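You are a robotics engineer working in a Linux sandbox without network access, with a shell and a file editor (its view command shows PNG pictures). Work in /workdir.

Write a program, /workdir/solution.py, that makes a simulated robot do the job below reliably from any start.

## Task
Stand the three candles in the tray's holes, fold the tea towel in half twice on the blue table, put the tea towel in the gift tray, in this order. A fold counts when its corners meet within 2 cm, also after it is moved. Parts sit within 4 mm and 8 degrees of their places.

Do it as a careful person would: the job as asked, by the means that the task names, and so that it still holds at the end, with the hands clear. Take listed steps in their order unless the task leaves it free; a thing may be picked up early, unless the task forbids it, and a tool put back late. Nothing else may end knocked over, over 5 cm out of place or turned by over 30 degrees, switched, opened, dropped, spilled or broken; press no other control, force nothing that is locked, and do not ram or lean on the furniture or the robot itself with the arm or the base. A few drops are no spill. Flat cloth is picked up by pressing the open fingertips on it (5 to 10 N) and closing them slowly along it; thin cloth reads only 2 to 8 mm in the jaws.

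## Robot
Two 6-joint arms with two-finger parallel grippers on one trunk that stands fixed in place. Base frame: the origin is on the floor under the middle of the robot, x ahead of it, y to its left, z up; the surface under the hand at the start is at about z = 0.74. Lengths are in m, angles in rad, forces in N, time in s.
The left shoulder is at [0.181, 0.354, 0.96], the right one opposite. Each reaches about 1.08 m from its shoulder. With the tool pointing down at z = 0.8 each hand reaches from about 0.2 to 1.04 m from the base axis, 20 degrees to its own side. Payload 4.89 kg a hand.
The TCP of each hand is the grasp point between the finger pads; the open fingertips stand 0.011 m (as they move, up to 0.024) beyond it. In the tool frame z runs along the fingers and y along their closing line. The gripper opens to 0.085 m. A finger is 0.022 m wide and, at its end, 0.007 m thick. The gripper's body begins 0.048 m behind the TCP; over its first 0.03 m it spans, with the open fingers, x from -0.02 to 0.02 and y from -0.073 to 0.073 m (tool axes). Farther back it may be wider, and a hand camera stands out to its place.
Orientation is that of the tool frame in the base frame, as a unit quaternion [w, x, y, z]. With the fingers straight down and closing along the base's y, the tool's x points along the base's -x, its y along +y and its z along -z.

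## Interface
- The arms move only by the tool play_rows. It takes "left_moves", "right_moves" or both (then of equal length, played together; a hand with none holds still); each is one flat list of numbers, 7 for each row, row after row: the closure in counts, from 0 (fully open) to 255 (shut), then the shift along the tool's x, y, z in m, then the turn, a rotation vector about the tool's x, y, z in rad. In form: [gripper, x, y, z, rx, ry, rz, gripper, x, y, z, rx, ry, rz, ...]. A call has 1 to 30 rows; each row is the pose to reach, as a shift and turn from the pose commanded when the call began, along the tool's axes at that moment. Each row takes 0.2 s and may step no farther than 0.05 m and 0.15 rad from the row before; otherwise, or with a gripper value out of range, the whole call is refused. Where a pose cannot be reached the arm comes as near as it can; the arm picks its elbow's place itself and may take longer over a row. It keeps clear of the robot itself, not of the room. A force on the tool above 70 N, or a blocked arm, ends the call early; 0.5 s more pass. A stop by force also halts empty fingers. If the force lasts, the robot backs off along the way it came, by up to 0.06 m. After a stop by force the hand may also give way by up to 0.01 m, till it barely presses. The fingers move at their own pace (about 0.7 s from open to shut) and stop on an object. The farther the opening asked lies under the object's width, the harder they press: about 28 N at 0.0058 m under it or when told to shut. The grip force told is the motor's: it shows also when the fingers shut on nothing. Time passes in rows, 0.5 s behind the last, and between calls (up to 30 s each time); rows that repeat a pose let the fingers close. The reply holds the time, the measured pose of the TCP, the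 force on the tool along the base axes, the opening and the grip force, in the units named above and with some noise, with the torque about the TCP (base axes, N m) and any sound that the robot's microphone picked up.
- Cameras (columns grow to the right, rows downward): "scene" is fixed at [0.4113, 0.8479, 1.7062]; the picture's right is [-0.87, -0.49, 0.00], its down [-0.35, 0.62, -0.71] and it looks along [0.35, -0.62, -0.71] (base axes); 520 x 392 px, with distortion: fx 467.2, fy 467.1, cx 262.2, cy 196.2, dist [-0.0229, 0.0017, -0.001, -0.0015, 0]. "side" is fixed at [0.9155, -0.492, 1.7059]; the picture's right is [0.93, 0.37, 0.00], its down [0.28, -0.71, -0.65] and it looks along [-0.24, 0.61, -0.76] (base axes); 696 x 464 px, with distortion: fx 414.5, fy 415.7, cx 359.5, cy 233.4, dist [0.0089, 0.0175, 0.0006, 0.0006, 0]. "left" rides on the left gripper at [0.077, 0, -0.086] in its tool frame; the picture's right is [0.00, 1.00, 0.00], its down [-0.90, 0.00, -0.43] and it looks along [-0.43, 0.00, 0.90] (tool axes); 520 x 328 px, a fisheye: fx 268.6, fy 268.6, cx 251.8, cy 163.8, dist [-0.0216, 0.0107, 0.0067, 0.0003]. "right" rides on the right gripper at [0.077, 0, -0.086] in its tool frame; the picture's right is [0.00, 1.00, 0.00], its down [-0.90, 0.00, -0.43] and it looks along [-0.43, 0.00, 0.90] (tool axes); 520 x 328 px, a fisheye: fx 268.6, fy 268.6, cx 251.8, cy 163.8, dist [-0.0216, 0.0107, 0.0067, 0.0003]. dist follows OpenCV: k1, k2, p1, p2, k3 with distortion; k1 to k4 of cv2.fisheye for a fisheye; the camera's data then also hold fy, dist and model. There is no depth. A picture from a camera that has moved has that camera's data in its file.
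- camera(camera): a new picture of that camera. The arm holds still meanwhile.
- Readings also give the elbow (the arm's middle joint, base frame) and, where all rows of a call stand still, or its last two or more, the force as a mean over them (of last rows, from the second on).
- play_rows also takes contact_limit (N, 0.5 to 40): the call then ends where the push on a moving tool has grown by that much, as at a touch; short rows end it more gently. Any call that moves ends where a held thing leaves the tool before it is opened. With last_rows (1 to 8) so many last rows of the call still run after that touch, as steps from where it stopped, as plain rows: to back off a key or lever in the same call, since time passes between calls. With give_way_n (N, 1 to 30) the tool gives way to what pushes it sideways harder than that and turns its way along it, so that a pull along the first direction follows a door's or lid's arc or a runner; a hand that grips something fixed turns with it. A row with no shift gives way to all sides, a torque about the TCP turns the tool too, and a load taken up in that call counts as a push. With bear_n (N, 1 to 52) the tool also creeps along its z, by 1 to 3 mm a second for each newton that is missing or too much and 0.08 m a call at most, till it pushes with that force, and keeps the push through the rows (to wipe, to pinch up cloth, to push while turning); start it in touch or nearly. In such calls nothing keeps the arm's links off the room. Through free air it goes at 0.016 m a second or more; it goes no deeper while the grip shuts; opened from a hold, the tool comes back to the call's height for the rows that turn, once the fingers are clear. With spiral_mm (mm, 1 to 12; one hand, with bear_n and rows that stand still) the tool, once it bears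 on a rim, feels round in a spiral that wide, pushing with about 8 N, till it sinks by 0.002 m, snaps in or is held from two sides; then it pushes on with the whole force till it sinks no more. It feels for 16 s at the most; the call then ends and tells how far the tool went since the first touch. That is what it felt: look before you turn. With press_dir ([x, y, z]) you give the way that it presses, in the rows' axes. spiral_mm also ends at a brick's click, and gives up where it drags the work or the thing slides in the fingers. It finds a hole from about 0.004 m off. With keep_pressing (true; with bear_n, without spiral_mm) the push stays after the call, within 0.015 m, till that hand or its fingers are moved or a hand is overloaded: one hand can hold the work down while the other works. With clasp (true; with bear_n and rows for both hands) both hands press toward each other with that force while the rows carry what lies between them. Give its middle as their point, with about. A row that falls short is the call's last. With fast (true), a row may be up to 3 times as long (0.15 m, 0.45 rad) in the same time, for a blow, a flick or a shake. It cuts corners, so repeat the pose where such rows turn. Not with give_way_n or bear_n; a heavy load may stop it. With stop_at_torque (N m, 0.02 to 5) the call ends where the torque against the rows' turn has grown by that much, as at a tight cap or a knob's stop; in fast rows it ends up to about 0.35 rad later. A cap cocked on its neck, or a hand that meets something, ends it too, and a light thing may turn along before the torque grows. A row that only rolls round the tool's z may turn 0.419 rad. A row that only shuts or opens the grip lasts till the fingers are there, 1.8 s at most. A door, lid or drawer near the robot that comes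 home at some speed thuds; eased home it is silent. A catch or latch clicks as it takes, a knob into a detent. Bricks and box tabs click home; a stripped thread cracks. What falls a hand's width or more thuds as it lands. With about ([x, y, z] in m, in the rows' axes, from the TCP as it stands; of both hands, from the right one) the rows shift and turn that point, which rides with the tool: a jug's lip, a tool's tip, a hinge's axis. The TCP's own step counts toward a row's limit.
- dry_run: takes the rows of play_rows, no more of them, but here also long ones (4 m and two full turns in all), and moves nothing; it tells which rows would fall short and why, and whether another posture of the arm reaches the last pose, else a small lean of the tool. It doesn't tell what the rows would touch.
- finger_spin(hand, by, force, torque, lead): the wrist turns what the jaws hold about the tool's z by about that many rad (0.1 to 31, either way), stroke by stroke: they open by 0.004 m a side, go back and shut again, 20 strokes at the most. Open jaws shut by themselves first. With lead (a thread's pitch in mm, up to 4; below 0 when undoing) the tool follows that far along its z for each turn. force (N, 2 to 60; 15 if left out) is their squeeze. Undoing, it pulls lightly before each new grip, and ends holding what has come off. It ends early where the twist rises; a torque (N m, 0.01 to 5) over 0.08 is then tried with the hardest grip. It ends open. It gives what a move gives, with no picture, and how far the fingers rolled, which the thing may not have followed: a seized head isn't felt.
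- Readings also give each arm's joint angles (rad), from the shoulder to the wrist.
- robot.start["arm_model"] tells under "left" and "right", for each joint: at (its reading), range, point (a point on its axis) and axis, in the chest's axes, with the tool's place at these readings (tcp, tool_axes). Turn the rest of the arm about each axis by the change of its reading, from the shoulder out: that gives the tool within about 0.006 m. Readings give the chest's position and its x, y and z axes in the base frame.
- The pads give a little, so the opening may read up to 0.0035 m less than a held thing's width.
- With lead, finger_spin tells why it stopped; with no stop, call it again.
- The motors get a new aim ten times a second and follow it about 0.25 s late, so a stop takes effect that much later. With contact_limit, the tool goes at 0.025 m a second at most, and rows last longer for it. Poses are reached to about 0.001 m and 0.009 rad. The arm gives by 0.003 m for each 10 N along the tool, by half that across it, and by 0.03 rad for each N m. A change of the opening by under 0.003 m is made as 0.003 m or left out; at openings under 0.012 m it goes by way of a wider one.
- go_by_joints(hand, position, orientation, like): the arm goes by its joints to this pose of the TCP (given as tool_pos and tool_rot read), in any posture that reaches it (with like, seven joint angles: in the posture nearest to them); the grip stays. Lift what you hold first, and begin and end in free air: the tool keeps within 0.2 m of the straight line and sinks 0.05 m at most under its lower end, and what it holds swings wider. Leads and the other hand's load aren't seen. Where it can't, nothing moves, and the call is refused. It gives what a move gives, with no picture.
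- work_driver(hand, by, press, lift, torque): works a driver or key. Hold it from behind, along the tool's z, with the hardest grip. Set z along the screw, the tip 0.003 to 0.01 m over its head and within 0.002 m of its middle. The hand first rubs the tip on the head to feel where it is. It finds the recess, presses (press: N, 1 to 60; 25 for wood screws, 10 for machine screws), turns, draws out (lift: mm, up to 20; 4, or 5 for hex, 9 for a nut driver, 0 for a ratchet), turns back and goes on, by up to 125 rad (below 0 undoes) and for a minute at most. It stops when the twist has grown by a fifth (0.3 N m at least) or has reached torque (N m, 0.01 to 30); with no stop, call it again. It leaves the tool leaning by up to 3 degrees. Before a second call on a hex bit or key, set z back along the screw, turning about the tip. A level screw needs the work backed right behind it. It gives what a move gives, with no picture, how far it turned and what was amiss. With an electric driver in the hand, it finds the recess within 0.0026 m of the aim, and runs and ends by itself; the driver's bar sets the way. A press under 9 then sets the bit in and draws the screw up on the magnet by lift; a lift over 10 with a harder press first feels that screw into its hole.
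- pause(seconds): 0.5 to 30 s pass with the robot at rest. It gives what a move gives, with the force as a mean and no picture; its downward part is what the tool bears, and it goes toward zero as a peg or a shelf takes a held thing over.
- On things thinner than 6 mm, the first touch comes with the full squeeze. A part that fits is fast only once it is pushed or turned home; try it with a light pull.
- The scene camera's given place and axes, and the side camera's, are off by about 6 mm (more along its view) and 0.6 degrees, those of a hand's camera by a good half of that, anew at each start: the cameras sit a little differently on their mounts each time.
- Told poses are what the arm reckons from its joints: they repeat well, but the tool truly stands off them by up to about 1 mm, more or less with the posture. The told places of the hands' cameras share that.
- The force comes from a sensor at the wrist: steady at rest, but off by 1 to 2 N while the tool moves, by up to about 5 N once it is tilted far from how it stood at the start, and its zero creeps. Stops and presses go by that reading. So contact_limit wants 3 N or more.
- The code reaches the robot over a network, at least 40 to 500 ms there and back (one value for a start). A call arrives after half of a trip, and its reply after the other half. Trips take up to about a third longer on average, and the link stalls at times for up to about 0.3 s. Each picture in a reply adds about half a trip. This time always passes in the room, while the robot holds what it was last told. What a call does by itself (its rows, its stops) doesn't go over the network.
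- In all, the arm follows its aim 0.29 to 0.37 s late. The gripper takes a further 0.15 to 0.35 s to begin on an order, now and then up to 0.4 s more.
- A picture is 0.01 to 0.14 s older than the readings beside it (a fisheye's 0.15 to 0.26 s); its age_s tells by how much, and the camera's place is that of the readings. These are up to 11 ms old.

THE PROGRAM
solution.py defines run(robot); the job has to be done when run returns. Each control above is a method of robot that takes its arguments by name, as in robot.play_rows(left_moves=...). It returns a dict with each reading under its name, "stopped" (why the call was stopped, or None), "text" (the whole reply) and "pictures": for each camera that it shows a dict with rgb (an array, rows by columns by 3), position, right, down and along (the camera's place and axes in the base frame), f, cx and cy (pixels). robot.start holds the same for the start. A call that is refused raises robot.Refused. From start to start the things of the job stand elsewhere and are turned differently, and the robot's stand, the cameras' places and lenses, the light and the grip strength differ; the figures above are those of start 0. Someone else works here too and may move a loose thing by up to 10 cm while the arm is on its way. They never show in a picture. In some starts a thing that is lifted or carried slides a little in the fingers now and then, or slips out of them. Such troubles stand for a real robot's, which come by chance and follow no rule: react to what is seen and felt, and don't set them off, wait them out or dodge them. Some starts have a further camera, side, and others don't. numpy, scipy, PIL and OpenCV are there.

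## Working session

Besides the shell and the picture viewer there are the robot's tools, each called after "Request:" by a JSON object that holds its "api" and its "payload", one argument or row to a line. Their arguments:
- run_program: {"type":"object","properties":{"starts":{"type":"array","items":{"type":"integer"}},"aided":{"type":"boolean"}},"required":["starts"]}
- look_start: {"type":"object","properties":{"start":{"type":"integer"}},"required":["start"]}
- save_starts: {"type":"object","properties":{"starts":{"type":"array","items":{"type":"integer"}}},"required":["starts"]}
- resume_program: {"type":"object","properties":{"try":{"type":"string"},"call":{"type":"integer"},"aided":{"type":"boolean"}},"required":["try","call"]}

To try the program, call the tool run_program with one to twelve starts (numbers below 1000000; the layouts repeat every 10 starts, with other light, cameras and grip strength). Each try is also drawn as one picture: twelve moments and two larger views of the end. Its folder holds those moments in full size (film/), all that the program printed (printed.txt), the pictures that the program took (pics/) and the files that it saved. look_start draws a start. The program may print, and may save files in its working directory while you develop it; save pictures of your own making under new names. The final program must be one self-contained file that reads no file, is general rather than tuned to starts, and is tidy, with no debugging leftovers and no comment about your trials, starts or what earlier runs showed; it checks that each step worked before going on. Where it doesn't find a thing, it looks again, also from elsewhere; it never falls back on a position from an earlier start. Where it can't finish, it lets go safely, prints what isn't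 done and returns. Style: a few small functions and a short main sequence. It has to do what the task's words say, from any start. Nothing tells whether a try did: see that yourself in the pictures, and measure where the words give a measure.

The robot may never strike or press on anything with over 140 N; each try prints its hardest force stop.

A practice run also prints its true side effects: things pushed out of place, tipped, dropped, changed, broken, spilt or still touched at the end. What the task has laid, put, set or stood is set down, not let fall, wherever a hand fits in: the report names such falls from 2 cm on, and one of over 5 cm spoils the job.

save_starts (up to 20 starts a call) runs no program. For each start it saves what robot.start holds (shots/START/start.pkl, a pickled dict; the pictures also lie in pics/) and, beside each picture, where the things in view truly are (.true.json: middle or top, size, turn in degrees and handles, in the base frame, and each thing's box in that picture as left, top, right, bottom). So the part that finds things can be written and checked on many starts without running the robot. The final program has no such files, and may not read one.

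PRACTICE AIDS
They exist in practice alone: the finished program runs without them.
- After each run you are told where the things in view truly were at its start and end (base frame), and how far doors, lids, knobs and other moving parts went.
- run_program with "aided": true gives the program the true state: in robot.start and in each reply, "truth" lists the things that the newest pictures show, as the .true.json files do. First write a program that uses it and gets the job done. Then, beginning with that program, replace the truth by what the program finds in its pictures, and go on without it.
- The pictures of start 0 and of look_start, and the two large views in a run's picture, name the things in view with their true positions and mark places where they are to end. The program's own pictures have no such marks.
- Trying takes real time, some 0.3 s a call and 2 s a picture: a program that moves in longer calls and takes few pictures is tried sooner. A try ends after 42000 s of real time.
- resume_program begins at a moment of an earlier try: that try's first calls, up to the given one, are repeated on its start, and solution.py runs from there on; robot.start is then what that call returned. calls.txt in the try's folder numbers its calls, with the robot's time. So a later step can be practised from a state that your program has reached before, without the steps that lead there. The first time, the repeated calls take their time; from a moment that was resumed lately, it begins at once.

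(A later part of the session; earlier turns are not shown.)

```bash
cd /workdir; cat src/fold.py
```

```text
PACKET_LENGTH, PACKET_WIDTH = TOWEL_LENGTH / 2, TOWEL_WIDTH / 2
OVERHANG = 0.018  # how far an edge of the cloth juts out beyond the table's when it is taken: more would hang down
INSET = 0.03  # how far inside the table's edge it is brought before that
BITE = 0.015  # how far the fingers then reach on to it
SWEEP = 0.835  # how far out the held edge goes for a fold, as a share of the length that is folded
SKEW = 0.007  # the first fold is made this much askew: its layers shift when they are taken for the second
SETBACK = 0.014  # the second fold is made this much short: its upper half creeps forward when the packet is turned over

# Places of the fingertips: v, height, and lean towards v; from an edge of the cloth, the last two ways in the tray's frame.
OVERLOOK, PRESSING, POISED = (0.04, 0.13, 0), (0.055, 0.002, 0), (-0.06, 0.11, 0.5)
UNDER, NIP = (-0.07, -0.01, 0.9), (0.002, 0.002, 0.9)
UP_WAY = [(0, 0.03, 0.9), (0.09, 0.2, 0.9), (0.09, 0.31, 0.7)]
DOWN_WAY = [(-0.3, 0.31, 0.5), (-0.41, 0.31, 0.5), (-0.41, 0.225, 0.5), (-0.3, 0.19, 0.3), (-0.2, 0.11, 0.1), (-0.12, 0.04, 0),
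            (-0.095, 0.017, -0.1)]
OFF_WAY = [(-0.085, 0.03, -0.05), (-0.085, 0.1, 0)]
STROKE = [(-0.068, -0.158), (0.078, -0.082)]  # u and v in the tray's frame: across a flap, to the corner where it belongs


class Hold(Frame):
    """A frame at an edge of the cloth, v into it. spots: the u of each hand; tilt: how far it points towards the other."""

    def __init__(self, frame, spots, tilt=0.0):
        super().__init__(frame.origin, frame.deep)
        self.spots, self.tilt = spots, tilt

    def on(self, frame, v=0.0, u=0.0):
        return Hold(Frame(frame.at(u, v), frame.deep), self.spots, self.tilt)

    def pose(self, hand, v, height, lean):
        """The shut fingertips at this place, closing along v, and leaning as nearly so as the arm allows; or None."""
        place, yaw = self.at(self.spots[hand], v), self.yaw - SIDE[hand] * np.pi / 2
        leans = sorted(np.arange(-10, 14) / 10, key=lambda other: abs(other - lean))
        poses = (tip_pose(place, height, yaw, self.tilt, SIDE[hand] * other) for other in leans)
        return next((pose for pose in poses if spare_reach(hand, pose) > 0.006), None)

    def reaches(self, *point):
        return all(self.pose(hand, *point) is not None for hand in self.spots)

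    def farthest(self, v, height, lean):
        """This v, drawn in as far as either arm needs."""
        for nearer in np.arange(v, v - 0.2, -0.005):
            if self.reaches(nearer, height, lean):
                return nearer
        raise Amiss

    def poses(self, v, height, lean):
        v = self.farthest(v, height, lean)
        return {hand: self.pose(hand, v, height, lean) for hand in self.spots}

    def follow(self, arms, way, speed=0.2):
        stages = [self.poses(*point) for point in way]
        arms.move({hand: [stage[hand] for stage in stages] for hand in self.spots}, speed, cloth=True)


def folding_way(length, short=0.0):
    """Outwards with the hanging cloth, its lower edge swept back by the table's, till more than half of it lies;
    then back low towards that edge. short: how much less far out than usual the arms get."""
    free, far = length - 0.017, SWEEP * length - short
    return [(-0.06, 0.7 * free, 0.6), (0.45 * free - 1.3 * short, 0.7 * free + 0.4 * short, 0.9),
            (0.62 * length - 1.5 * short, min(0.8 * free + 0.5 * short, free - 0.02), 0.9),
            (far, 0.55 * free, 0.9), (far, 0.37 * free, 0.9), (far - 0.115, 0.055, 0.3)]


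def find_brink(scene, length, width, spots, tilt):
    """The hold on the table's near edge that has room for cloth of this size, and where the arms fold it best."""
    def roomy(hold):
        place = hold.at(*np.meshgrid(np.linspace(-width / 2, width / 2, 5), np.linspace(0.03, 0.45, 5)))
        return min(free_margin(scene, place).min(), edge_margin(scene, place).min()) > 0.01

    def strain(hold):
        way = [UNDER] * 8 + [NIP] * 3 + folding_way(length)
        poses = [(hand, hold.pose(hand, *point), point[2]) for point in way for hand in HANDS]
        return (sum(2 if pose is None else (SIDE[hand] * pose[5] - lean) ** 2 for hand, pose, lean in poses)
                + max(distance_to(hand, hold.at(spot, 0.3)) for hand, spot in hold.spots.items()))

    holds = [Hold(Frame(scene.table.at(u, 0), scene.table.deep), spots, tilt) for u in np.arange(-0.4, 0.41, 0.02)]
    return min(list(filter(roomy, holds)) or holds, key=strain)


def long_brink(scene):
    """The hold for the first fold: beside the corners, as the jaws would crease a curled one."""
    return find_brink(scene, TOWEL_WIDTH, TOWEL_LENGTH, {hand: SIDE[hand] * (TOWEL_LENGTH / 2 - 0.04) for hand in HANDS}, 0)


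def short_brink(scene):
    """The hold for the second fold, and the hand that has the corners in it: the one that reaches out over the table best."""
    brinks = {anchor: find_brink(scene, TOWEL_LENGTH, PACKET_WIDTH + 0.1, {
        hand: SIDE[hand] * (PACKET_WIDTH / 2 - (0.018 if hand == anchor else 0.034)) for hand in HANDS}, 0.3) for anchor in HANDS}
    anchor = min(HANDS, key=lambda hand: distance_to(hand, brinks[hand].at(0, 0.34)))
    return brinks[anchor], anchor


def between(start, goal):
    """Frames that lead from one to the other."""
    turn = wrap(goal.yaw - start.yaw)
    return [Frame(start.origin + share * (goal.origin - start.origin), towards(start.yaw + share * turn))
            for share in np.linspace(0, 1, 2 + int(8 * abs(turn)))]


def slide(arms, way):
    """Presses the shut fingertips on the cloth at the way's first poses and draws it along the table through the others."""
    hover(arms, way[0], 0)
    touch_down(arms, way[0])
    down = {hand: np.r_[0, 0, arms.aim[hand][2] - pose[2] - 0.001, 0, 0, 0] for hand, pose in way[0].items()}
    arms.move({hand: [poses[hand] + down[hand] for poses in (*way, way[-1])] for hand in down}, 0.12)
    arms.log("slid", *down)  # dev
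    arms.move({hand: [within_reach(hand, raised(arms.aim[hand], arms.aim[hand][2] + 0.04))] for hand in down})


def draw_to(arms, edge, goal):
    """Slides the cloth by this edge till that lies at the goal."""
    slide(arms, [goal.on(frame).poses(*PRESSING) for frame in between(edge, goal)])


def turn_strip(arms, end, goal, far_hand):
    """Swings the strip round by both its ends till this one lies at the goal."""
    def pose(hand, frame):
        yaw = near_bearing(hand, goal.origin, goal.yaw) + wrap(frame.yaw - goal.yaw)
        return reach_tip(hand, frame.at(*spots[hand]), PRESSING[1], yaw, least=0.45)

    u = -0.03 * SIDE[far_hand]
    far = next((v for v in np.arange(0.44, 0.26, -0.02) if distance_to(far_hand, goal.at(u, v)) < 1.03), 0.26)
    spots = {far_hand: (u, far), OTHER[far_hand]: (-u, PRESSING[0])}
    slide(arms, [{hand: pose(hand, frame) for hand in spots} for frame in between(end, goal)])


class Patch:
    """The surroundings of a corner of the towel in a view: a runs along its long edge, b along its short one."""

    def __init__(self, view, place, long, short, z):
        self.view, self.place, self.sides, self.z, self.red = view, place, np.array([long, short]), z, view.excess("r", "g")

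    def mean(self, image, shifts, a, b):
        """For each shift of the corner, the image's mean at these distances from it."""
        marks = self.place + np.stack(np.meshgrid(a, b), -1).reshape(-1, 2) @ self.sides
        return self.view.sample(image, at_height(marks + shifts[:, None], self.z)).mean(axis=1)

    def striped(self, shifts, b):
        stripes, gaps = (self.mean(self.red, shifts, np.add.outer(STRIPES, (-off, off)), b) for off in (0.0015, 0.006))
        return (stripes - gaps) / 0.3


def sight_corner(view, place, long, short):
    """Where a corner of the towel lies near this place, from its two stripes and its long edge; None if they don't show."""
    def likeness(shifts):
        outside, inside = (patch.mean(blue, shifts, np.arange(0.01, 0.06, 0.01), sign * np.array([0.001, 0.003, 0.007])) for sign in (-1, 1))
        return np.clip(patch.striped(shifts, np.arange(0.002, 0.03, 0.004)), 0.01, None) ** 0.5 * (outside - inside)

    patch, blue = Patch(view, place, long, short, CLOTH_Z + 0.002), view.blue()
    shift, clarity = best_shift(likeness, 2, 0.075, 51)
    view.dev = np.round(1000 * shift @ np.array([long, short]).T).astype(int).tolist(), round(float(clarity), 2)  # dev
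    return place + shift if clarity > 0.4 else None


def sight_edge(views, guess, width, anchor):
    """A frame at the middle of the edge whose corners show near the guess, and their distance; or None and 0.
    anchor: the hand from whose corner the middle is measured, if any."""
    corners = {}
    for hand, view in views.items():
        sides = -SIDE[hand] * guess.left, guess.deep
        corners[hand] = sight_corner(view, guess.at(SIDE[hand] * width / 2, 0), *sides[::1 if width > TOWEL_WIDTH else -1])
    if any(corner is None for corner in corners.values()):
        return None, 0
    span = corners["left"] - corners["right"]
    middle = corners[anchor] - SIDE[anchor] * width / 2 * unit(span) if anchor else corners["right"] + span / 2
    return Frame(middle, -across(span)), np.linalg.norm(span)


def mend_brink(brink, views):
    """Moves the hold on to the table's near edge, as that shows under these cameras."""
    errors = []
    for view in views:
        u, offsets = brink.uv(view.position)[0], np.arange(-0.0145, 0.015, 0.001)
        places = brink.at(*np.meshgrid(u + np.linspace(-0.06, 0.06, 13), offsets))
        blue = view.sample(view.blue(), at_height(places, TABLE_Z)) > 0.5
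        errors += list(offsets[blue.argmax(axis=0)][blue.any(axis=0) & ~blue[0]] - 0.0005)
    brink.origin = brink.at(0, np.median(errors or [0]))


def nip(arms, brink):
    """Brings the lower fingers up under the jutting edge and shuts the upper ones on it."""
    def pose(hand, opening, back=0.0, down=0.0):
        shut = brink.poses(NIP[0] - back, NIP[1] - down, NIP[2])[hand]
        tool = axes(shut)
        return shut + np.r_[tool @ (0, np.sign(tool[2, 1]) * opening / 2, finger_retreat(opening)), 0, 0, 0]

    go(arms, brink.poses(*POISED))
    ways = {hand: [pose(hand, JAW_SPAN, *off) for off in ((0.045, 0.036), (0.006, 0.036), (0.006, 0.036), (0.006, 0.005))]
            for hand in brink.spots}
    arms.move(ways)
    if not arms.are_at({hand: way[-1] for hand, way in ways.items()}, 0.01):
        arms.move({hand: way[:1] for hand, way in ways.items()})
        raise Amiss
    arms.play({hand: [(pose(hand, share * JAW_SPAN, 0.006 * share, 0.005 * share), max(share - 0.2, 0.2) * JAW_SPAN)
                      for share in (1, 0.8, 0.6, 0.4, 0.2, 0)] + [(pose(hand, 0), 0)] * 2 for hand in brink.spots})
    arms.log("nipped " + " ".join(f"{arms.readings[hand + '_grip_force']:.0f}N" for hand in brink.spots), *brink.spots)  # dev


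def withdraw(arms, hold, v, height):
    """Opens the fingers a little and draws them back off the edge that they hold at this place."""
    arms.grip(dict.fromkeys(hold.spots, 0.013), 2)
    hold.follow(arms, [(v - 0.035, height + 0.003, 0.8), (v - 0.045, 0.06, 0.7)], 0.1)


def take_edge(arms, edge, brink, width, anchor):
    """Looks closely at this edge, slides it out over the table's and takes it there. A rucked edge is taken
    with the hands that much nearer together, so that it is drawn straight when they rise."""
    go(arms, brink.on(edge).poses(*OVERLOOK))
    arms.tag = "over"  # dev
    views = {hand: arms.look(hand) for hand in HANDS}
    mend_brink(brink, views.values())
    guess = edge  # dev
    edge, span = sight_edge(views, edge, width, anchor)
    report(arms, f"over {[v.dev for v in views.values()]} span {span:.3f}", edge or guess)  # dev
    if not -0.06 * width < span - width < 0.018:
        raise Amiss
    other, rucked = OTHER[anchor], max(width - 0.004 - span, 0)
    hold = Hold(brink, {**brink.spots, other: brink.spots[other] - SIDE[other] * rucked}, brink.tilt)
    draw_to(arms, edge, hold.on(hold, -OVERHANG))
    nip(arms, hold)
    hold.follow(arms, [(-0.012, 0.05, 0.9)], 0.24)


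def sight_tail(arms, guess, width, anchor):
    """The hold at the edge that trails under the held one, and that edge's length; None and 0 unless it shows whole."""
    arms.tag = "tail"  # dev
    views = {hand: arms.look(hand) for hand in HANDS}
    tail, span = sight_edge(views, guess, width, anchor)
    report(arms, f"tail {[v.dev for v in views.values()]} span {span:.3f}", tail or guess)  # dev
    return (guess.on(tail), span) if abs(span - width) < 0.025 else (None, 0)


def lay_half(arms, brink, length, width, anchor):
    """Lifts the cloth till it hangs and lays its lower half down. Returns the hold at the trailing edge, and that edge's length."""
    far = brink.farthest(*folding_way(length)[-2])
    guess = brink.on(brink, far - 0.18)
    brink.follow(arms, [(-0.04, 0.6 * length - 0.01, 0.6)], 0.24)
    for _ in range(2):
        brink.follow(arms, [(-0.08, length, 0.4)], 0.24)
        brink.follow(arms, folding_way(length, SWEEP * length - far))
        tail, span = sight_tail(arms, guess, width, anchor)
        if tail:
            return tail, span
        guess.follow(arms, [(0.05, 0.6 * length, 0.6), (0, length, 0.4)], 0.24)
    raise Amiss


def set_down(arms, tail, width, anchor, shift, height):
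    """Draws the upper half back while it is clear of the lower one, and follows the trailing edge if that slides along.
    Then lays the held edge on it, shifted by this v and u, and returns where it lies."""
    for _ in range(3):
        tail.on(tail, *shift).follow(arms, [(BITE + 0.024, 0.055, 0.6), (BITE + 0.015, 0.042, 0.7)], 0.12)
        seen = sight_tail(arms, tail, width, anchor)[0] or tail
        slid = np.abs(seen.uv(tail.at(np.array([-width, width]) / 2, 0))[:, 1]).max()
        if slid < 0.004:
            break
        tail = seen.on(seen, u=seen.uv(tail.origin)[0])
    place = tail.on(tail, *shift)
    place.follow(arms, [(BITE, height, 0.8)], 0.12)
    arms.log("placed", *HANDS)  # dev
    withdraw(arms, place, BITE, height)
    return tail


def depth_at(cloth, edge, u):
    """How far the cloth reaches from its straight edge at this place."""
    return 0.02 + cloth.extent(edge.at(u, 0.02), edge.deep)


def handy_edge(scene, cloth, brink):
    """The straight long edge of the open towel that the hands can best slide to the brink, or None."""
    def handy(edge):
        places = {hand: edge.at(u, PRESSING[0]) for hand, u in brink.spots.items()}
        return (edge.deep @ brink.deep > -0.2 and depth_at(cloth, edge, 0) > 0.2 and brink.on(edge).reaches(*PRESSING)
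                and arm_gap(places) > 0.2 and all(free_margin(scene, place) > -0.02 for place in places.values()))

    return max(filter(handy, cloth.straight_edges()), key=lambda edge: edge.deep @ brink.deep, default=None)


def near_edge(cloth, guess, width):
    """A frame at the middle of the folded towel's straight edge, which lies near this one."""
    left, right = (guess.at(u, 0.05 - cloth.extent(guess.at(u, 0.05), -guess.deep)) for u in (width / 2 - 0.035, 0.035 - width / 2))
    edge = Frame((left + right) / 2, across(right - left))
    left, right = (cloth.extent(edge.at(0, 0.05), sign * edge.left) for sign in (1, -1))
    return Frame(edge.at((left - right) / 2, 0), edge.deep)


def check_strip(arms, scene, tail):
    """Returns the open edge of the towel that was folded once here. If its layers don't match, the hands take the upper one."""
    targets = {hand: at_height(tail.at(0.17 * SIDE[hand], 0.09), TABLE_Z) for hand in HANDS}
    arms.tag = "strip"  # dev
    cloth = Cloth(scene, look_at(arms, targets, 0.36, slant=0.15, offset=0.2))
    edge = near_edge(cloth, tail, TOWEL_LENGTH)
    depths = np.array([depth_at(cloth, edge, u) for u in (-0.21, -0.15, -0.07, 0.07, 0.15, 0.21)])
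    length = 2 * cloth.extent(edge.at(0, 0.05), edge.left)
    report(arms, "strip", tail)  # dev
    arms.log(f"STRIP depths {np.round(1000 * depths).astype(int).tolist()} length {length:.3f}")  # dev
    if np.abs(depths - PACKET_WIDTH).max() < 0.0095 and abs(length - TOWEL_LENGTH - 0.002) < 0.012:
        return edge
    if depths.min() > 0.12:
        pinch(arms, {hand: crease_grip(hand, edge.at(SIDE[hand] * (length / 2 - 0.026), 0.055), edge.left) for hand in HANDS})
    raise Amiss


def fold_lengthwise(arms, scene, edge, brink, anchor):
    """Takes this long edge to the other one, matching them best at the anchor's end. Returns where they meet."""
    if edge.deep @ brink.deep < 0.97 or not 0.02 < brink.uv(edge.origin)[1] < 0.15:
        draw_to(arms, edge, brink.on(brink, INSET))
        edge = brink.on(brink, INSET)
    take_edge(arms, edge, brink, TOWEL_LENGTH, anchor)
    tail, _ = lay_half(arms, brink, TOWEL_WIDTH, TOWEL_LENGTH, anchor)
    return check_strip(arms, scene, set_down(arms, tail, TOWEL_LENGTH, anchor, (0, -SKEW * SIDE[anchor]), 0.013))


def look_down(arms, scene, place, distance):
    view, = look_at(arms, {nearer_hand(place): at_height(place, TABLE_Z)}, distance, scene.table.yaw, 0.0, distance / 2)
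    return view


class Packet(Cloth):
    """The twice folded towel from straight above. end: a frame at the middle of its open end, which lies near the guess."""

    def __init__(self, arms, scene, guess):
        super().__init__(scene, [look_down(arms, scene, guess.at(0, PACKET_LENGTH / 2), 0.36)])
        report(arms, arms.tag, guess)  # dev
        if self.share < 0.2:
            raise Amiss
        _, _, length, width = bounding_box(self.points)
        arms.log(f"PACKET box {1000 * length:.0f} x {1000 * width:.0f}")  # dev
        if np.hypot(max(length - PACKET_LENGTH - 0.004, 0), max(width - PACKET_WIDTH - 0.002, 0)) > 0.025:
            raise Amiss
        self.end = near_edge(self, guess, PACKET_WIDTH)

    def flapped(self):
        """The places along the open end where a flap hides the stripes."""
        u, v = np.arange(-0.072, 0.073, 0.004), np.arange(-0.01, 0.025, 0.001)[:, None]
        stripes, gaps = ([self.at(self.red, self.end.at(u, depth + v)) for depth in depths] for depths in (STRIPES, STRIPE_GAPS))
        return u[(np.min(stripes, axis=0) - np.max(gaps, axis=0)).max(axis=0) < 0.3]


def top_corner(view, place, end, side, z):
    """The corner of the packet's top layer near this place, from where its stripes end."""
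    def fit(long):
        def likeness(shifts):
            inside, outside = (patch.striped(shifts, b) for b in (np.arange(0.001, 0.04, 0.003), -np.arange(0.001, 0.006, 0.002)))
            return inside - 0.6 * outside

        patch = Patch(view, place, long, -side * across(long), z)
        return best_shift(likeness, 2, 0.025, 21)

    shift, _ = max(map(fit, towards(end.yaw + np.arange(-0.2, 0.21, 0.05)).T), key=lambda entry: entry[1])
    return place + shift


def corner_spread(arms, scene, packet, side, floor):
    """Looks closely at the corners, which lie on this side of the packet's open end.
    Returns how far apart they show: the two that jut out farthest, and the top one."""
    end, inwards = packet.end, -side * packet.end.left
    arms.tag += "corner"  # dev
    view = look_down(arms, scene, end.at(side * PACKET_WIDTH / 2, 0), 0.23)
    points = Cloth(scene, [*packet.views, view], 0.001).points
    corners = [points[(points @ (end.deep + share * inwards)).argmin()] for share in (0.4, 2.5)]
    corners.append(top_corner(view, np.mean(corners, axis=0) + 0.008 * (end.deep + inwards), end, side, floor + 0.01))
    view.dev = corners  # dev
    report(arms, f"{arms.tag} APART {1000 * spatial.distance.pdist(corners).max():.0f} {np.round(1000 * end.uv(corners)).astype(int).tolist()}", end)  # dev
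    return spatial.distance.pdist(corners).max()


def fold_across(arms, scene, strip, brink, anchor):
    """Turns one end of the strip to the table's edge and takes it to the other end. Returns the packet."""
    end = Frame(strip.at(-SIDE[anchor] * TOWEL_LENGTH / 2, PACKET_WIDTH / 2), SIDE[anchor] * strip.left)
    turn_strip(arms, end, brink.on(brink, INSET), anchor)
    take_edge(arms, brink.on(brink, INSET), brink, PACKET_WIDTH, anchor)
    tail, span = lay_half(arms, brink, TOWEL_LENGTH, PACKET_WIDTH, None)
    if span > PACKET_WIDTH + 0.011:
        raise Amiss
    tail = set_down(arms, tail, PACKET_WIDTH, None, (SETBACK, 0.002 * SIDE[anchor]), 0.016)
    arms.tag = "packet"  # dev
    return Packet(arms, scene, tail)


def stroke(arms, tray, side):
    """Rolls a flap back to this side of the tray, with the shut fingertips just above the packet."""
    start, end = (reach_tip("right", tray.at(side * u, v), 0.02, tray.yaw - 0.5 * side, roll=0) for u, v in STROKE)
    hover(arms, {"right": start}, 0)
    arms.move({"right": [start, end, raised(end, end[2] + 0.04)]}, 0.15)
    arms.log(f"STROKE {side}", "right")  # dev


def smooth_out(arms, scene, anchor):
    """Strokes back what has flapped over while the packet hung. Returns the packet once it lies flat on the tray's floor."""
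    for _ in range(4):
        arms.tag = "tray"  # dev
        packet = Packet(arms, scene, Frame(scene.tray.at(0, -0.06), -scene.tray.deep))
        if not on_tray_floor(scene.tray, packet.points).all():
            raise Amiss
        flap = packet.flapped()
        if len(flap) < 3:
            return packet
        stroke(arms, scene.tray, -SIDE[anchor] if (SIDE[anchor] * flap).max() > 0 else SIDE[anchor])
    raise Amiss


def put_in_tray(arms, scene, end, brink, anchor):
    """Lifts the packet by its open end and draws it over the tray's near rim, so that it lies down turned over. Returns it then."""
    draw_to(arms, end, brink.on(brink, -OVERHANG - 0.009))
    side_look(arms, "slid", brink)  # dev
    arms.tag = "holes"  # dev
    sight_holes(arms, scene)
    hold = Hold(brink, {"right": 0.016 * SIDE[anchor]})
    nip(arms, hold)
    if arms.width("right") < 0.003:
        withdraw(arms, hold, *NIP[:2])
        raise Amiss
    hold.follow(arms, UP_WAY, 0.15)
    hold.on(scene.tray).follow(arms, DOWN_WAY, 0.15)
    arms.log("laid", "right")  # dev
    arms.grip({"right": 0.022})
    hold.on(scene.tray).follow(arms, OFF_WAY, 0.1)
    return smooth_out(arms, scene, anchor)
```

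```bash
cd /workdir; cat src/towel.py src/towelsee.py
```

```text
FINGER = 0.0245  # the shut fingertips beyond the grasp point
CLOTH_Z = TABLE_Z + 0.001
DIAGONAL = np.hypot(TOWEL_LENGTH, TOWEL_WIDTH)
RUN_UP = 0.1  # how much farther than its length the cloth is drawn while it is laid
CORNER_INSET, PINCH_OPENING = 0.04, 0.06

# How deep the fingertips press, to what opening they close along the cloth, and how far they rise before they shut.
# The lighter ways take only the top layer, or nothing.
PINCHES = [(0, 0.035, 0.009), (0.001, 0.02, 0.009), (0.0015, 0, 0)]


def tip_pose(xy, height, yaw, tilt=0.0, roll=0.0):
    """The pose that has the lowest edge of the shut fingertips this high above the cloth on the table."""
    pose = pose_at((*xy, CLOTH_Z + height + 0.011 * abs(np.sin(tilt)) + 0.008 * abs(np.sin(roll))), yaw, tilt, roll)
    pose[:3] -= FINGER * axes(pose)[:, 2]
    return pose


def fingertips(pose):
    return (pose[:3] + FINGER * axes(pose)[:, 2])[:2]


def finger_retreat(opening):
    """How much shorter the fingers are at this opening than when shut."""
    return 1.6 * opening ** 2


def reach_tip(hand, xy, height, yaw, tilt=None, roll=None, least=0.0):
    """The pose with the fingertips at this point. What isn't given of tilt and roll is as small as the reach allows."""
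    free = np.array([tilt is None, roll is None])
    helpful = unit(free * towards(bearing(hand, xy) - yaw + 1e-9)) * np.sign(distance_to(hand, xy) - 0.5)
    poses = (tip_pose(xy, height, yaw, *np.where(free, lean * helpful, (tilt or 0, roll or 0)))
             for lean in least + np.arange(0, 0.6 + min(7 * height, 0.7), 0.05))
    return within_reach(hand, max(poses, key=lambda pose: min(spare_reach(hand, pose), 0.01)))


def reach_margin(hand, xy, height=0.0):
    """Roughly how much farther out or in the fingertips could go at this height above the table."""
    distance = distance_to(hand, xy)
    return np.minimum(np.interp(height, [0, 0.1, 0.35, 0.62], [1.04, 1.09, 1.09, 1.0]) - distance, distance - 0.3)


def free_margin(scene, xy):
    """How far these points are from the tray's side of the table and from the things at the back."""
    beside = scene.tray.uv(xy)[..., 0] * np.sign(scene.tray.uv(scene.table.origin)[0]) - 0.158
    return np.minimum(beside, scene.fixtures.query(xy, distance_upper_bound=0.08)[0] - 0.03)


def edge_margin(scene, xy):
    u, v = np.moveaxis(scene.table.uv(xy), -1, 0)
    return np.minimum(scene.table.length / 2 - np.abs(u), np.minimum(v, scene.table.depth - v)) - 0.012


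class Lane(Frame):
    """Where hanging cloth is laid down: it will cover v from -length to 0. holds: the u of each hand."""

    def __init__(self, origin, deep, length, holds, over_edge, score=0.0):
        super().__init__(origin, deep)
        self.length, self.holds, self.over_edge, self.score = length, holds, over_edge, score

    def way(self, rest, sweep):
        """Place (v) and height of the fingertips. The lower edge is swept back by the table's edge or by its top."""
        start, length = -self.length - RUN_UP, self.length
        touch = (start, sweep) if self.over_edge else (0.03 - length, length - 0.035)
        return [(start, length + 0.025), touch, (-0.06, 0.03), (0, rest)]


def find_lane(scene, length, width, holds, then=(), yaw=None, ahead=None, over_edge=0.3):
    """The best lane for cloth of this size. then: (hand, u, v) that is to be well within reach afterwards;
    yaw: the line along which it needs no turning of the cloth; ahead: the direction that it is to have, roughly;
    over_edge: the merit of drawing the cloth up over the table's near edge."""
    middles, turns = table_grid(scene.table, 0.02).reshape(-1, 2), scene.table.yaw + np.radians(np.arange(0, 360, 7.5))
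    middles = middles[free_margin(scene, middles) > 0]
    origin, deep = np.repeat(middles, len(turns), axis=0), np.tile(towards(turns).T, (len(middles), 1))
    left, sides, start = deep[:, ::-1] * [-1, 1], np.linspace(-width / 2, width / 2, 4), -length - RUN_UP
    laid = np.array([origin + u * left + v * deep for u in sides for v in np.linspace(-length, 0.02, 5)])
    hung = np.array([origin + u * left + start * deep for u in sides])
    room = np.min([*free_margin(scene, laid), *edge_margin(scene, laid), *(free_margin(scene, hung) + 0.03)], axis=0)
    beyond = scene.table.uv(hung)[..., 1].max(axis=0) < -0.045
    merit = 2 * np.minimum(room, 0.03) + np.where(beyond, over_edge, -0.3 * (edge_margin(scene, hung).min(axis=0) < 0))
    merit -= 0 if yaw is None else 0.03 * np.abs(left @ towards(yaw))
    merit -= 0 if ahead is None else np.maximum(0.6 - deep @ ahead, 0)
    scores = []
    for sign in (1, -1):
        ends = [{hand: origin + sign * u * left + v * deep for hand, u in holds.items()} for v in (start, 0)]
        reach = np.min([reach_margin(hand, places[hand], height) for places, height in zip(ends, (length, 0)) for hand in holds]
                       + [reach_margin(hand, origin + sign * u * left + v * deep) - 0.08 for hand, u, v in then], axis=0)
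        apart = np.min([arm_gap(places) for places in ends], axis=0) - 0.2 if len(holds) == 2 else 1
        scores.append(merit + np.minimum(reach, 0.1) + 0.5 * np.minimum(apart, 0.1)
                      + 20 * np.minimum(np.minimum(room, reach), np.minimum(apart, 0)))
        scene.dev = getattr(scene, "dev", [])[-1:] + [(room, reach, apart + 0 * room)]  # dev
    mirrored, best = np.unravel_index(np.argmax(scores), np.shape(scores))
    lane = Lane(origin[best], deep[best], length, {hand: -u if mirrored else u for hand, u in holds.items()}, beyond[best], np.max(scores))
    lane.info = f"{np.round(scene.table.uv(origin[best]), 2)} {np.degrees(wrap(heading(deep[best]) - scene.table.yaw)):.0f} room {room[best]:.3f} reach {scene.dev[mirrored][1][best]:.3f} apart {scene.dev[mirrored][2][best]:.2f} edge {lane.over_edge}"  # dev
    return lane


def hover(arms, poses, opening):
    go(arms, {hand: raised(pose, pose[2] + 0.025) for hand, pose in poses.items()}, opening)


def touch_down(arms, poses):
    """Sets the fingertips down on the cloth under these poses."""
    for hand, pose in poses.items():
        arms.move({hand: [raised(pose, pose[2] - 0.016)]}, contact_limit=4)


def pinch(arms, poses):
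    """Presses the open fingertips on the cloth under these poses and shuts them along it; harder while they come up empty."""
    hover(arms, poses, PINCH_OPENING)
    for number, (depth, narrow, rise) in enumerate(PINCHES):
        if number:
            arms.grip(dict.fromkeys(poses, PINCH_OPENING))
        touch_down(arms, poses)
        low = {hand: raised(arms.aim[hand], arms.aim[hand][2] - depth) for hand in poses}
        arms.play({hand: [(pose, opening) for opening in np.linspace(PINCH_OPENING, narrow, 3)]
                   + [(raised(pose, pose[2] + rise), opening) for opening in (narrow, 0)] for hand, pose in low.items()})
        arms.log(f"pinch try {number}", *poses)  # dev
        poses = {hand: pose for hand, pose in poses.items() if arms.width(hand) < 0.0018}
        if not poses:
            break


def lift(arms, places, height, yaws):
    """Raises the held cloth till it hangs, and takes each hand over its place."""
    ways = {}
    for hand, there in places.items():
        start = arms.aim[hand]
        here = fingertips(start)
        ways[hand] = [within_reach(hand, raised(start, start[2] + 0.03))] + [
            reach_tip(hand, here + share * (there - here), rise * height, start[3] + share * (yaws[hand] - start[3]))
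            for share, rise in ((0.1, 0.5), (0.4, 1), (0.7, 1), (1, 1))]
    arms.move(ways, cloth=True)
    arms.log("lifted", *places)  # dev


def hand_gap(arms):
    return fingertips(arms.pose("left")) - fingertips(arms.pose("right"))


def stretch(arms, most):
    """Moves the hands apart till the cloth between them is taut. Returns their distance then, or None."""
    shift = np.r_[unit(hand_gap(arms)) * (most - np.linalg.norm(hand_gap(arms))) / 2, 0, 0, 0, 0]
    ends = {hand: [within_reach(hand, arms.aim[hand] + SIDE[hand] * shift)] for hand in HANDS}
    taut = arms.move(ends, cloth=True, contact_limit=3)
    arms.log(f"taut {np.linalg.norm(hand_gap(arms)):.3f} {bool(taut)}", *HANDS)  # dev
    return np.linalg.norm(hand_gap(arms)) if taut else None


def lay(arms, lane, way, yaws, upper=None, lead=0.0):
    """Lays the hanging cloth down, drawing it along so that its lower edge trails. The upper hand keeps higher by the share lead."""
    arms.move({hand: [reach_tip(hand, lane.at(u, v), height * (1 + lead * (hand == upper)), yaws[hand]) for v, height in way]
               for hand, u in lane.holds.items()}, 0.2, cloth=True)
    arms.log("laid", *lane.holds)  # dev


def release(arms, strokes, opening=0.04):
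    """Opens the fingers and draws each hand off by its stroke, which lays the pinched fold flat."""
    arms.grip(dict.fromkeys(strokes, opening))
    arms.move({hand: [within_reach(hand, arms.aim[hand] + np.r_[stroke, rise, 0, 0, 0]) for rise in (0.002, 0.06)]
               for hand, stroke in strokes.items()}, speed=0.12)


def see_towel(arms, scene, attempt=0):
    """The cloth as both hands see it from above the free part of the table."""
    middle = scene.table.at(0.15, 0.2)
    return Cloth(scene, survey(arms, middle, (scene.table.yaw + heading(middle)) / 2, attempt, 0.56))


def grip_point(corner):
    return corner.place + CORNER_INSET * corner.inward


def pinchable(scene, hand, corner):
    xy = grip_point(corner)
    return (reach_margin(hand, xy) > -0.03 and edge_margin(scene, xy) > 0.015 and scene.fixtures.query(xy)[0] > 0.01
            and (on_tray_floor(scene.tray, xy, 0.06) or not in_tray(scene.tray, xy, 0.04)))


def corner_grip(hand, corner):
    """The pose that pinches this corner along its middle line, the cloth on the side of the other hand."""
    xy = grip_point(corner)
    turn = np.clip(wrap(heading(corner.inward) + SIDE[hand] * np.pi / 2 - bearing(hand, xy)), -2.6, 2.6)
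    for share in (1, 0.75, 0.5, 0.25, 0):
        askew = wrap(turn, np.pi) * (1 - share)
        pose = reach_tip(hand, xy, 0, bearing(hand, xy) + np.clip(turn - askew, -2.6, 2.6), roll=0)
        if np.linalg.norm(fingertips(pose) - xy) < 0.001:
            return pose
    return reach_tip(hand, xy, 0, bearing(hand, xy), roll=0)


def crease_grip(hand, xy, crease):
    """The pose that pinches up a fold along this direction."""
    return reach_tip(hand, xy, 0, near_bearing(hand, xy, heading(crease), np.pi), roll=0)


def turned(yaw, crease):
    """The yaw nearest to this one that has the held fold along the direction crease."""
    return yaw + wrap(heading(crease) - yaw, np.pi)


def hem_grips(corners):
    """By hand, poses that pinch the flat corners across their long edge: that takes no pleat along with them."""
    places = {hand: corner.place + 0.016 * corner.long + 0.042 * corner.short for hand, corner in corners.items() if corner.flat}
    poses = {hand: crease_grip(hand, xy, corners[hand].long) for hand, xy in places.items()}
    return {hand: pose for hand, pose in poses.items() if np.linalg.norm(fingertips(pose) - places[hand]) < 0.003}


def share_out(scene, pairs):
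    """The first of these pairs of handles that the two hands can pinch together, by hands; or None."""
    for pair in pairs:
        for grips in (dict(zip(HANDS, pair)), dict(zip(HANDS, pair[::-1]))):
            if (all(pinchable(scene, hand, corner) for hand, corner in grips.items())
                    and arm_gap({hand: grip_point(corner) for hand, corner in grips.items()}) > 0.2):
                return grips
    return None


def single_grip(scene, cloth, shunned):
    """The likeliest corner that a hand can pinch, or else the place on the cloth that is nearest to one; by hand.
    shunned: tells the handles that come last."""
    def merit(handle):
        return handle.likeness - shunned(handle)

    def inner(place):
        likeness = max((merit(handle) - 6 * np.linalg.norm(handle.place - place) for handle in handles), default=0) - 0.3
        return blunt_corner(place, unit(cloth.points.mean(axis=0) - place + 1e-9), likeness)

    handles = cloth.handles()
    choices = [(hand, handle) for handle in handles + list(map(inner, cloth.points[::40])) for hand in HANDS if pinchable(scene, hand, handle)]
    handy = max(HANDS, key=lambda hand: trail_lane(scene, hand).score)
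    return dict(sorted(choices, key=lambda choice: merit(choice[1]) + 0.5 * (choice[0] == handy))[-1:])


def trail_lane(scene, hand):
    return find_lane(scene, DIAGONAL - 0.04, 0.16, {hand: 0}, [(OTHER[hand], 0, -0.55)],
                     ahead=np.array([0, SIDE[hand]]), over_edge=-0.3)


def trail(arms, scene, hand):
    """Lays the cloth that hangs from one hand out in a line. Returns where its held end is."""
    lane = trail_lane(scene, hand)
    arms.log(f"trail {hand} {lane.info}")  # dev
    yaws = {hand: near_bearing(hand, lane.origin, lane.yaw - SIDE[hand] * np.pi / 2)}
    lift(arms, {hand: lane.at(0, -lane.length - RUN_UP)}, lane.length + 0.025, yaws)
    lay(arms, lane, lane.way(0.002, lane.length / 2), yaws)
    release(arms, {hand: 0.035 * lane.deep})
    return [lane.origin]


def spread_lane(scene, length, gap):
    """The lane for cloth that hangs this far down from two points this far apart."""
    holds = {hand: SIDE[hand] * (gap - 0.008) / 2 for hand in HANDS}
    return find_lane(scene, length, max(gap + 0.03, 0.5, 0.9 - gap), holds,
                     [(hand, SIDE[hand] * min(gap, 0.45) / 2, -length) for hand in HANDS])


def spread(arms, scene, length, hems, upper=None):
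    """Stretches the cloth between the hands and lays it down. Returns where its held ends are.
    hems: the hands that hold a fold along the edge; the others hold one across it.
    upper: the hand that is kept higher, so that what is tucked in at the other one drops open."""
    def yaws():
        ahead = heading(-across(lane.left * np.sign(lane.holds["left"])))
        return {hand: turned(arms.aim[hand][3], lane.left) if hand in hems else ahead for hand in HANDS}

    lane, slack, drop = spread_lane(scene, length, 0.44), np.linalg.norm(hand_gap(arms)) - 0.015, 0
    lift(arms, {hand: lane.at(np.sign(u) * slack / 2, -0.22) for hand, u in lane.holds.items()}, 0.38, yaws())
    if gap := stretch(arms, DIAGONAL - 0.03):
        drop = np.clip(0.9 * (0.48 - gap), 0, min(0.1, gap / 4)) if upper else 0
        lane = spread_lane(scene, length, np.sqrt(gap ** 2 - (1.2 * drop) ** 2))
    arms.log(f"spread {lane.info} drop {drop:.3f}")  # dev
    lay(arms, lane, [(0.05 - length, length + 0.07), *lane.way(0.002, length / 2)], yaws(), upper, drop / length)
    release(arms, {hand: 0.035 * unit(lane.deep + np.sign(u) * lane.left) for hand, u in lane.holds.items()})
    return [lane.at(u, 0) for u in lane.holds.values()]


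def open_out(arms, scene, cloth, history):
    """One step towards a flat towel: by a long edge, else by the ends of a trail, else by one corner.
    history: for each step before, where the points were laid that it held; returns those of this step."""
    def held_last(corner):
        return any(np.linalg.norm(corner.place - place) < 0.1 for place in history[-1])

    if cloth.share < 0.05:
        raise Amiss
    stalled = all(len(held) == 2 for held in history[-8 if cloth.share > 0.7 else -5:])
    edges = [pair for pair in cloth.long_edges() if cloth.share > 0.45 and not stalled and not all(map(held_last, pair))]
    by_edge = share_out(scene, edges)
    by_ends = len(history[-1]) == 1 and share_out(scene, far_pairs(cloth.handles()))
    grips = by_edge or by_ends or single_grip(scene, cloth, held_last)
    if not grips:
        raise Amiss
    hems = hem_grips(by_edge or {})
    arms.log(f"chosen {'E' if by_edge else ''}" + " ".join(f"{h[0].upper() if h in hems else h[0]}{np.linalg.norm(arms.true[:, :2] - k.place, axis=1).argmin()}:{k.likeness:.2f}/{1000 * np.linalg.norm(arms.true[:, :2] - k.place, axis=1).min():.0f}" for h, k in grips.items()))  # dev
    pinch(arms, {hand: hems[hand] if hand in hems else corner_grip(hand, corner) for hand, corner in grips.items()})
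    if by_edge:
        return spread(arms, scene, 0.325, hems, max(grips, key=lambda hand: grips[hand].likeness))
    return spread(arms, scene, 0.3, hems) if by_ends else trail(arms, scene, *grips)


TOWEL_LENGTH, TOWEL_WIDTH = 0.494, 0.354
STRIPES, STRIPE_GAPS = np.array([0.021, 0.038]), np.array([0.01, 0.0295, 0.049])  # from the short edges


class Corner:
    """A corner of the towel, with the directions in which its long and its short edge leave it."""

    def __init__(self, place, long, short, likeness, flat=True):
        self.place, self.long, self.short, self.likeness, self.flat = place, long, short, likeness, flat
        self.inward = unit(long + short)


def blunt_corner(place, inward, likeness):
    return Corner(place, unit(inward + across(inward)), unit(inward - across(inward)), likeness, flat=False)


def far_pairs(handles):
    """Pairs of handles that lie far apart, the likeliest to be corners first."""
    def length(pair):
        return np.linalg.norm(pair[0].place - pair[1].place)

    pairs = [pair for pair in itertools.combinations(handles, 2) if length(pair) > 0.38]
    return sorted(pairs, key=lambda pair: -pair[0].likeness - pair[1].likeness - 3 * min(length(pair), 0.52))


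def colour_map(view, points):
    """How much warmer, redder and yellower than the bare table these points look."""
    colours = np.array([view.sample(view.excess(*pair), points) for pair in ("rb", "rg", "gb")])
    bare = colours[0] < -0.08
    return colours - (np.median(colours[:, bare], axis=1)[:, None, None] if bare.any() else 0)


class Cloth:
    """The towel as it shows from above, put together from the nearest of the views at each place."""

    def __init__(self, scene, views, step=0.002):
        self.table, self.views, self.step, self.grid = scene.table, views, step, table_grid(scene.table, step, 0.012)
        floor = on_tray_floor(scene.tray, self.grid)
        points = np.dstack([self.grid, np.where(floor, TRAY_FLOOR, TABLE_Z) + 0.003])
        nearness = np.array([view.sample(view.clear, points) / np.sum((points - view.position) ** 2, axis=-1)
                             for view in views])
        best = nearness.argmax(axis=0)
        self.rgb = np.choose(best[..., None], [view.sample(view.rgb, points) for view in views])  # dev
        warmth, red, yellow = np.choose(best, [colour_map(view, points) for view in views])
        covered = (nearness.max(axis=0) > 0.5) & (np.maximum(warmth / 0.225, red / 0.2) > 0.55)
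        wooden = np.abs(yellow - 0.28) < 0.12
        covered &= ~in_tray(scene.tray, self.grid, 0.025) | (floor & ~wooden)
        covered[covered] = scene.fixtures.query(self.grid[covered], distance_upper_bound=0.02)[0] > 0.01
        inside = ndimage.binary_fill_holes(largest(opened(covered, 1)))
        warmth, red = (image - np.median(image[inside | ~inside.any()]) for image in (warmth, red))
        self.mask, self.red = np.float32(inside), np.float32(np.clip(red / 0.14, 0, 1))
        self.printed = self.mask * ((warmth > 0.12) | (red > 0.09))
        self.points, self.rim = self.grid[inside], self.grid[inside & ~ndimage.binary_erosion(inside)]
        self.share = len(self.points) * self.step ** 2 / (TOWEL_LENGTH * TOWEL_WIDTH)
        self.corners = self.find_corners() if len(self.points) else []

    def at(self, image, xy):
        """The values of one of this map's images at these places."""
        u, v = np.moveaxis(self.table.uv(xy) - self.table.uv(self.grid[0, 0]), -1, 0) / self.step
        return ndimage.map_coordinates(image, [v, u], order=1)

    def extent(self, start, direction):
        """How far the cloth goes on from start in this direction."""
        lines = Frame(start, direction).grid((-0.015, 0.016), (0.0005, 0.5), 0.001)
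        return 0.001 * np.median(self.at(self.mask, lines).sum(axis=0))

    def corner_likeness(self, places, long, short):
        """From 0 to 1: how well the outline and the stripes fit corners that lie flat."""
        def mean(image, a, b):
            a, b = (np.ravel(values)[:, None, None] for values in np.meshgrid(a, b))
            return self.at(image, places + a * long + b * short).mean(axis=0)

        along = np.linspace(0.005, 0.055, 6)
        edges = [mean(self.mask, *inner) - mean(self.mask, *outer)
                 for inner, outer in (((0.004, along), (-0.004, along)), ((along, 0.004), (along, -0.004)))]
        striped = np.max([mean(self.red, STRIPES + off, along) - mean(self.red, STRIPE_GAPS + off, along)
                          for off in (-0.002, 0, 0.002)], axis=0)
        return (edges[0] + edges[1] + 2 * striped) / 4

    def find_corners(self):
        """The corners that lie flat and free, clearest first."""
        tips = self.rim[self.at(cv2.blur(self.mask, (15, 15)), self.rim) < 0.42]
        inward = heading((self.at(self.mask, tips[:, None] + circle(0.025)) @ circle(1)).T)
        found = []
        for turn, side in itertools.product(np.radians(np.arange(-15, 16, 5)), (np.pi / 4, -np.pi / 4)):
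            long, short = towards(inward + turn - side).T, towards(inward + turn + side).T
            places = tips - 0.001 * (long + short)
            found += [Corner(*fit) for fit in zip(places, long, short, self.corner_likeness(places, long, short)) if fit[3] > 0.7]
        corners = []
        for corner in sorted(found, key=lambda corner: -corner.likeness):
            if all(np.linalg.norm(corner.place - other.place) > 0.03 for other in corners):
                corners.append(corner)
        return corners

    def handles(self):
        """The corners; then the places where the outline juts out: the sharper and more striped, the likelier."""
        kernel = np.float32(disc(0.04 / self.step))
        cover = self.at(cv2.filter2D(self.mask, -1, kernel / kernel.sum()), self.rim)
        stripes = self.grid[self.mask * cv2.morphologyEx(self.red, cv2.MORPH_TOPHAT, disc(3)) > 0.4]
        handles = list(self.corners)
        for share, place in sorted(zip(cover, self.rim), key=lambda entry: entry[0]):
            if share < 0.44 and all(np.linalg.norm(place - handle.place) > 0.045 for handle in handles):
                inward = unit(self.points[np.linalg.norm(self.points - place, axis=1) < 0.05].mean(axis=0) - place + 1e-9)
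                striped = min(np.sum(np.linalg.norm(stripes - place, axis=1) < 0.05) / 40, 1)
                handles.append(blunt_corner(place, inward, 0.35 * min((0.5 - share) / 0.25, 1) + 0.25 * striped))
        return handles

    def overlaid(self, corner):
        """Higher where another layer lies across this corner's edges: its print shows in the long edge's
        plain margin, and it hides the stripes."""
        def cost(slant):
            def mean(image, insets, length):
                a, b = (values[..., None] for values in np.meshgrid(np.arange(0.05, length, 0.004), insets))
                return self.at(image, corner.place + a * corner.long + (b + slant * a) * corner.short).mean()

            outline = mean(self.mask, 0.004, 0.11) - mean(self.mask, -0.004, 0.11)
            return mean(self.printed, [0.004, 0.008, 0.012], 0.36) + 0.1 * (1 - outline)

        a, b = (values[..., None] for values in np.meshgrid(np.arange(0.005, 0.07, 0.002), np.arange(0.05, 0.3, 0.004)))
        striped = self.at(self.red, corner.place + a * corner.long + b * corner.short).max(axis=1) > 0.5
        return min(map(cost, np.arange(-0.14, 0.15, 0.02))) - 0.15 * striped.mean()

    def long_edges(self):
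        """Pairs of handles at the ends of a long edge: from a flat corner, those that lie most freely first;
        then, if the towel lies nearly open, any that lie along its outline's long side."""
        handles, pairs = self.handles(), []
        for corner in self.corners:
            end = corner.place + (TOWEL_LENGTH - 0.025) * corner.long
            other = min(handles, key=lambda handle: np.linalg.norm(handle.place - end))
            if np.linalg.norm(other.place - end) < 0.11:
                pairs.append((corner, other))
        pairs.sort(key=lambda pair: self.overlaid(pair[0]) - 0.1 * pair[1].likeness)
        lengthwise = bounding_box(self.points)[1]
        return pairs + [(a, b) for a, b in far_pairs(handles) if self.share > 0.68 and abs(unit(a.place - b.place) @ lengthwise) > 0.97]

    def straight_edges(self):
        """Frames at the middles of the long edges that lie straight from a corner to what looks like one, v into the cloth."""
        def likeness(place, long):
            fits = np.array([[*(place + shift), *towards(heading(long) + turn)]
                             for shift in circle(0.004, 8) for turn in (-0.15, 0, 0.15)])
            longs, side = fits[:, 2:], np.sign(across(long) @ corner.short)
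            return self.corner_likeness(fits[:, :2], longs, side * longs[:, ::-1] * [-1, 1]).max()

        edges = []
        for corner, other in itertools.product(self.corners, self.handles()):
            span = other.place - corner.place
            if (-0.025 < np.linalg.norm(span) - TOWEL_LENGTH < 0.015 and corner.long @ unit(span) > 0.98
                    and likeness(other.place, -span) > 0.45):
                edges.append(Frame(corner.place + span / 2, across(span) * np.sign(across(span) @ corner.short)))
        return edges
```

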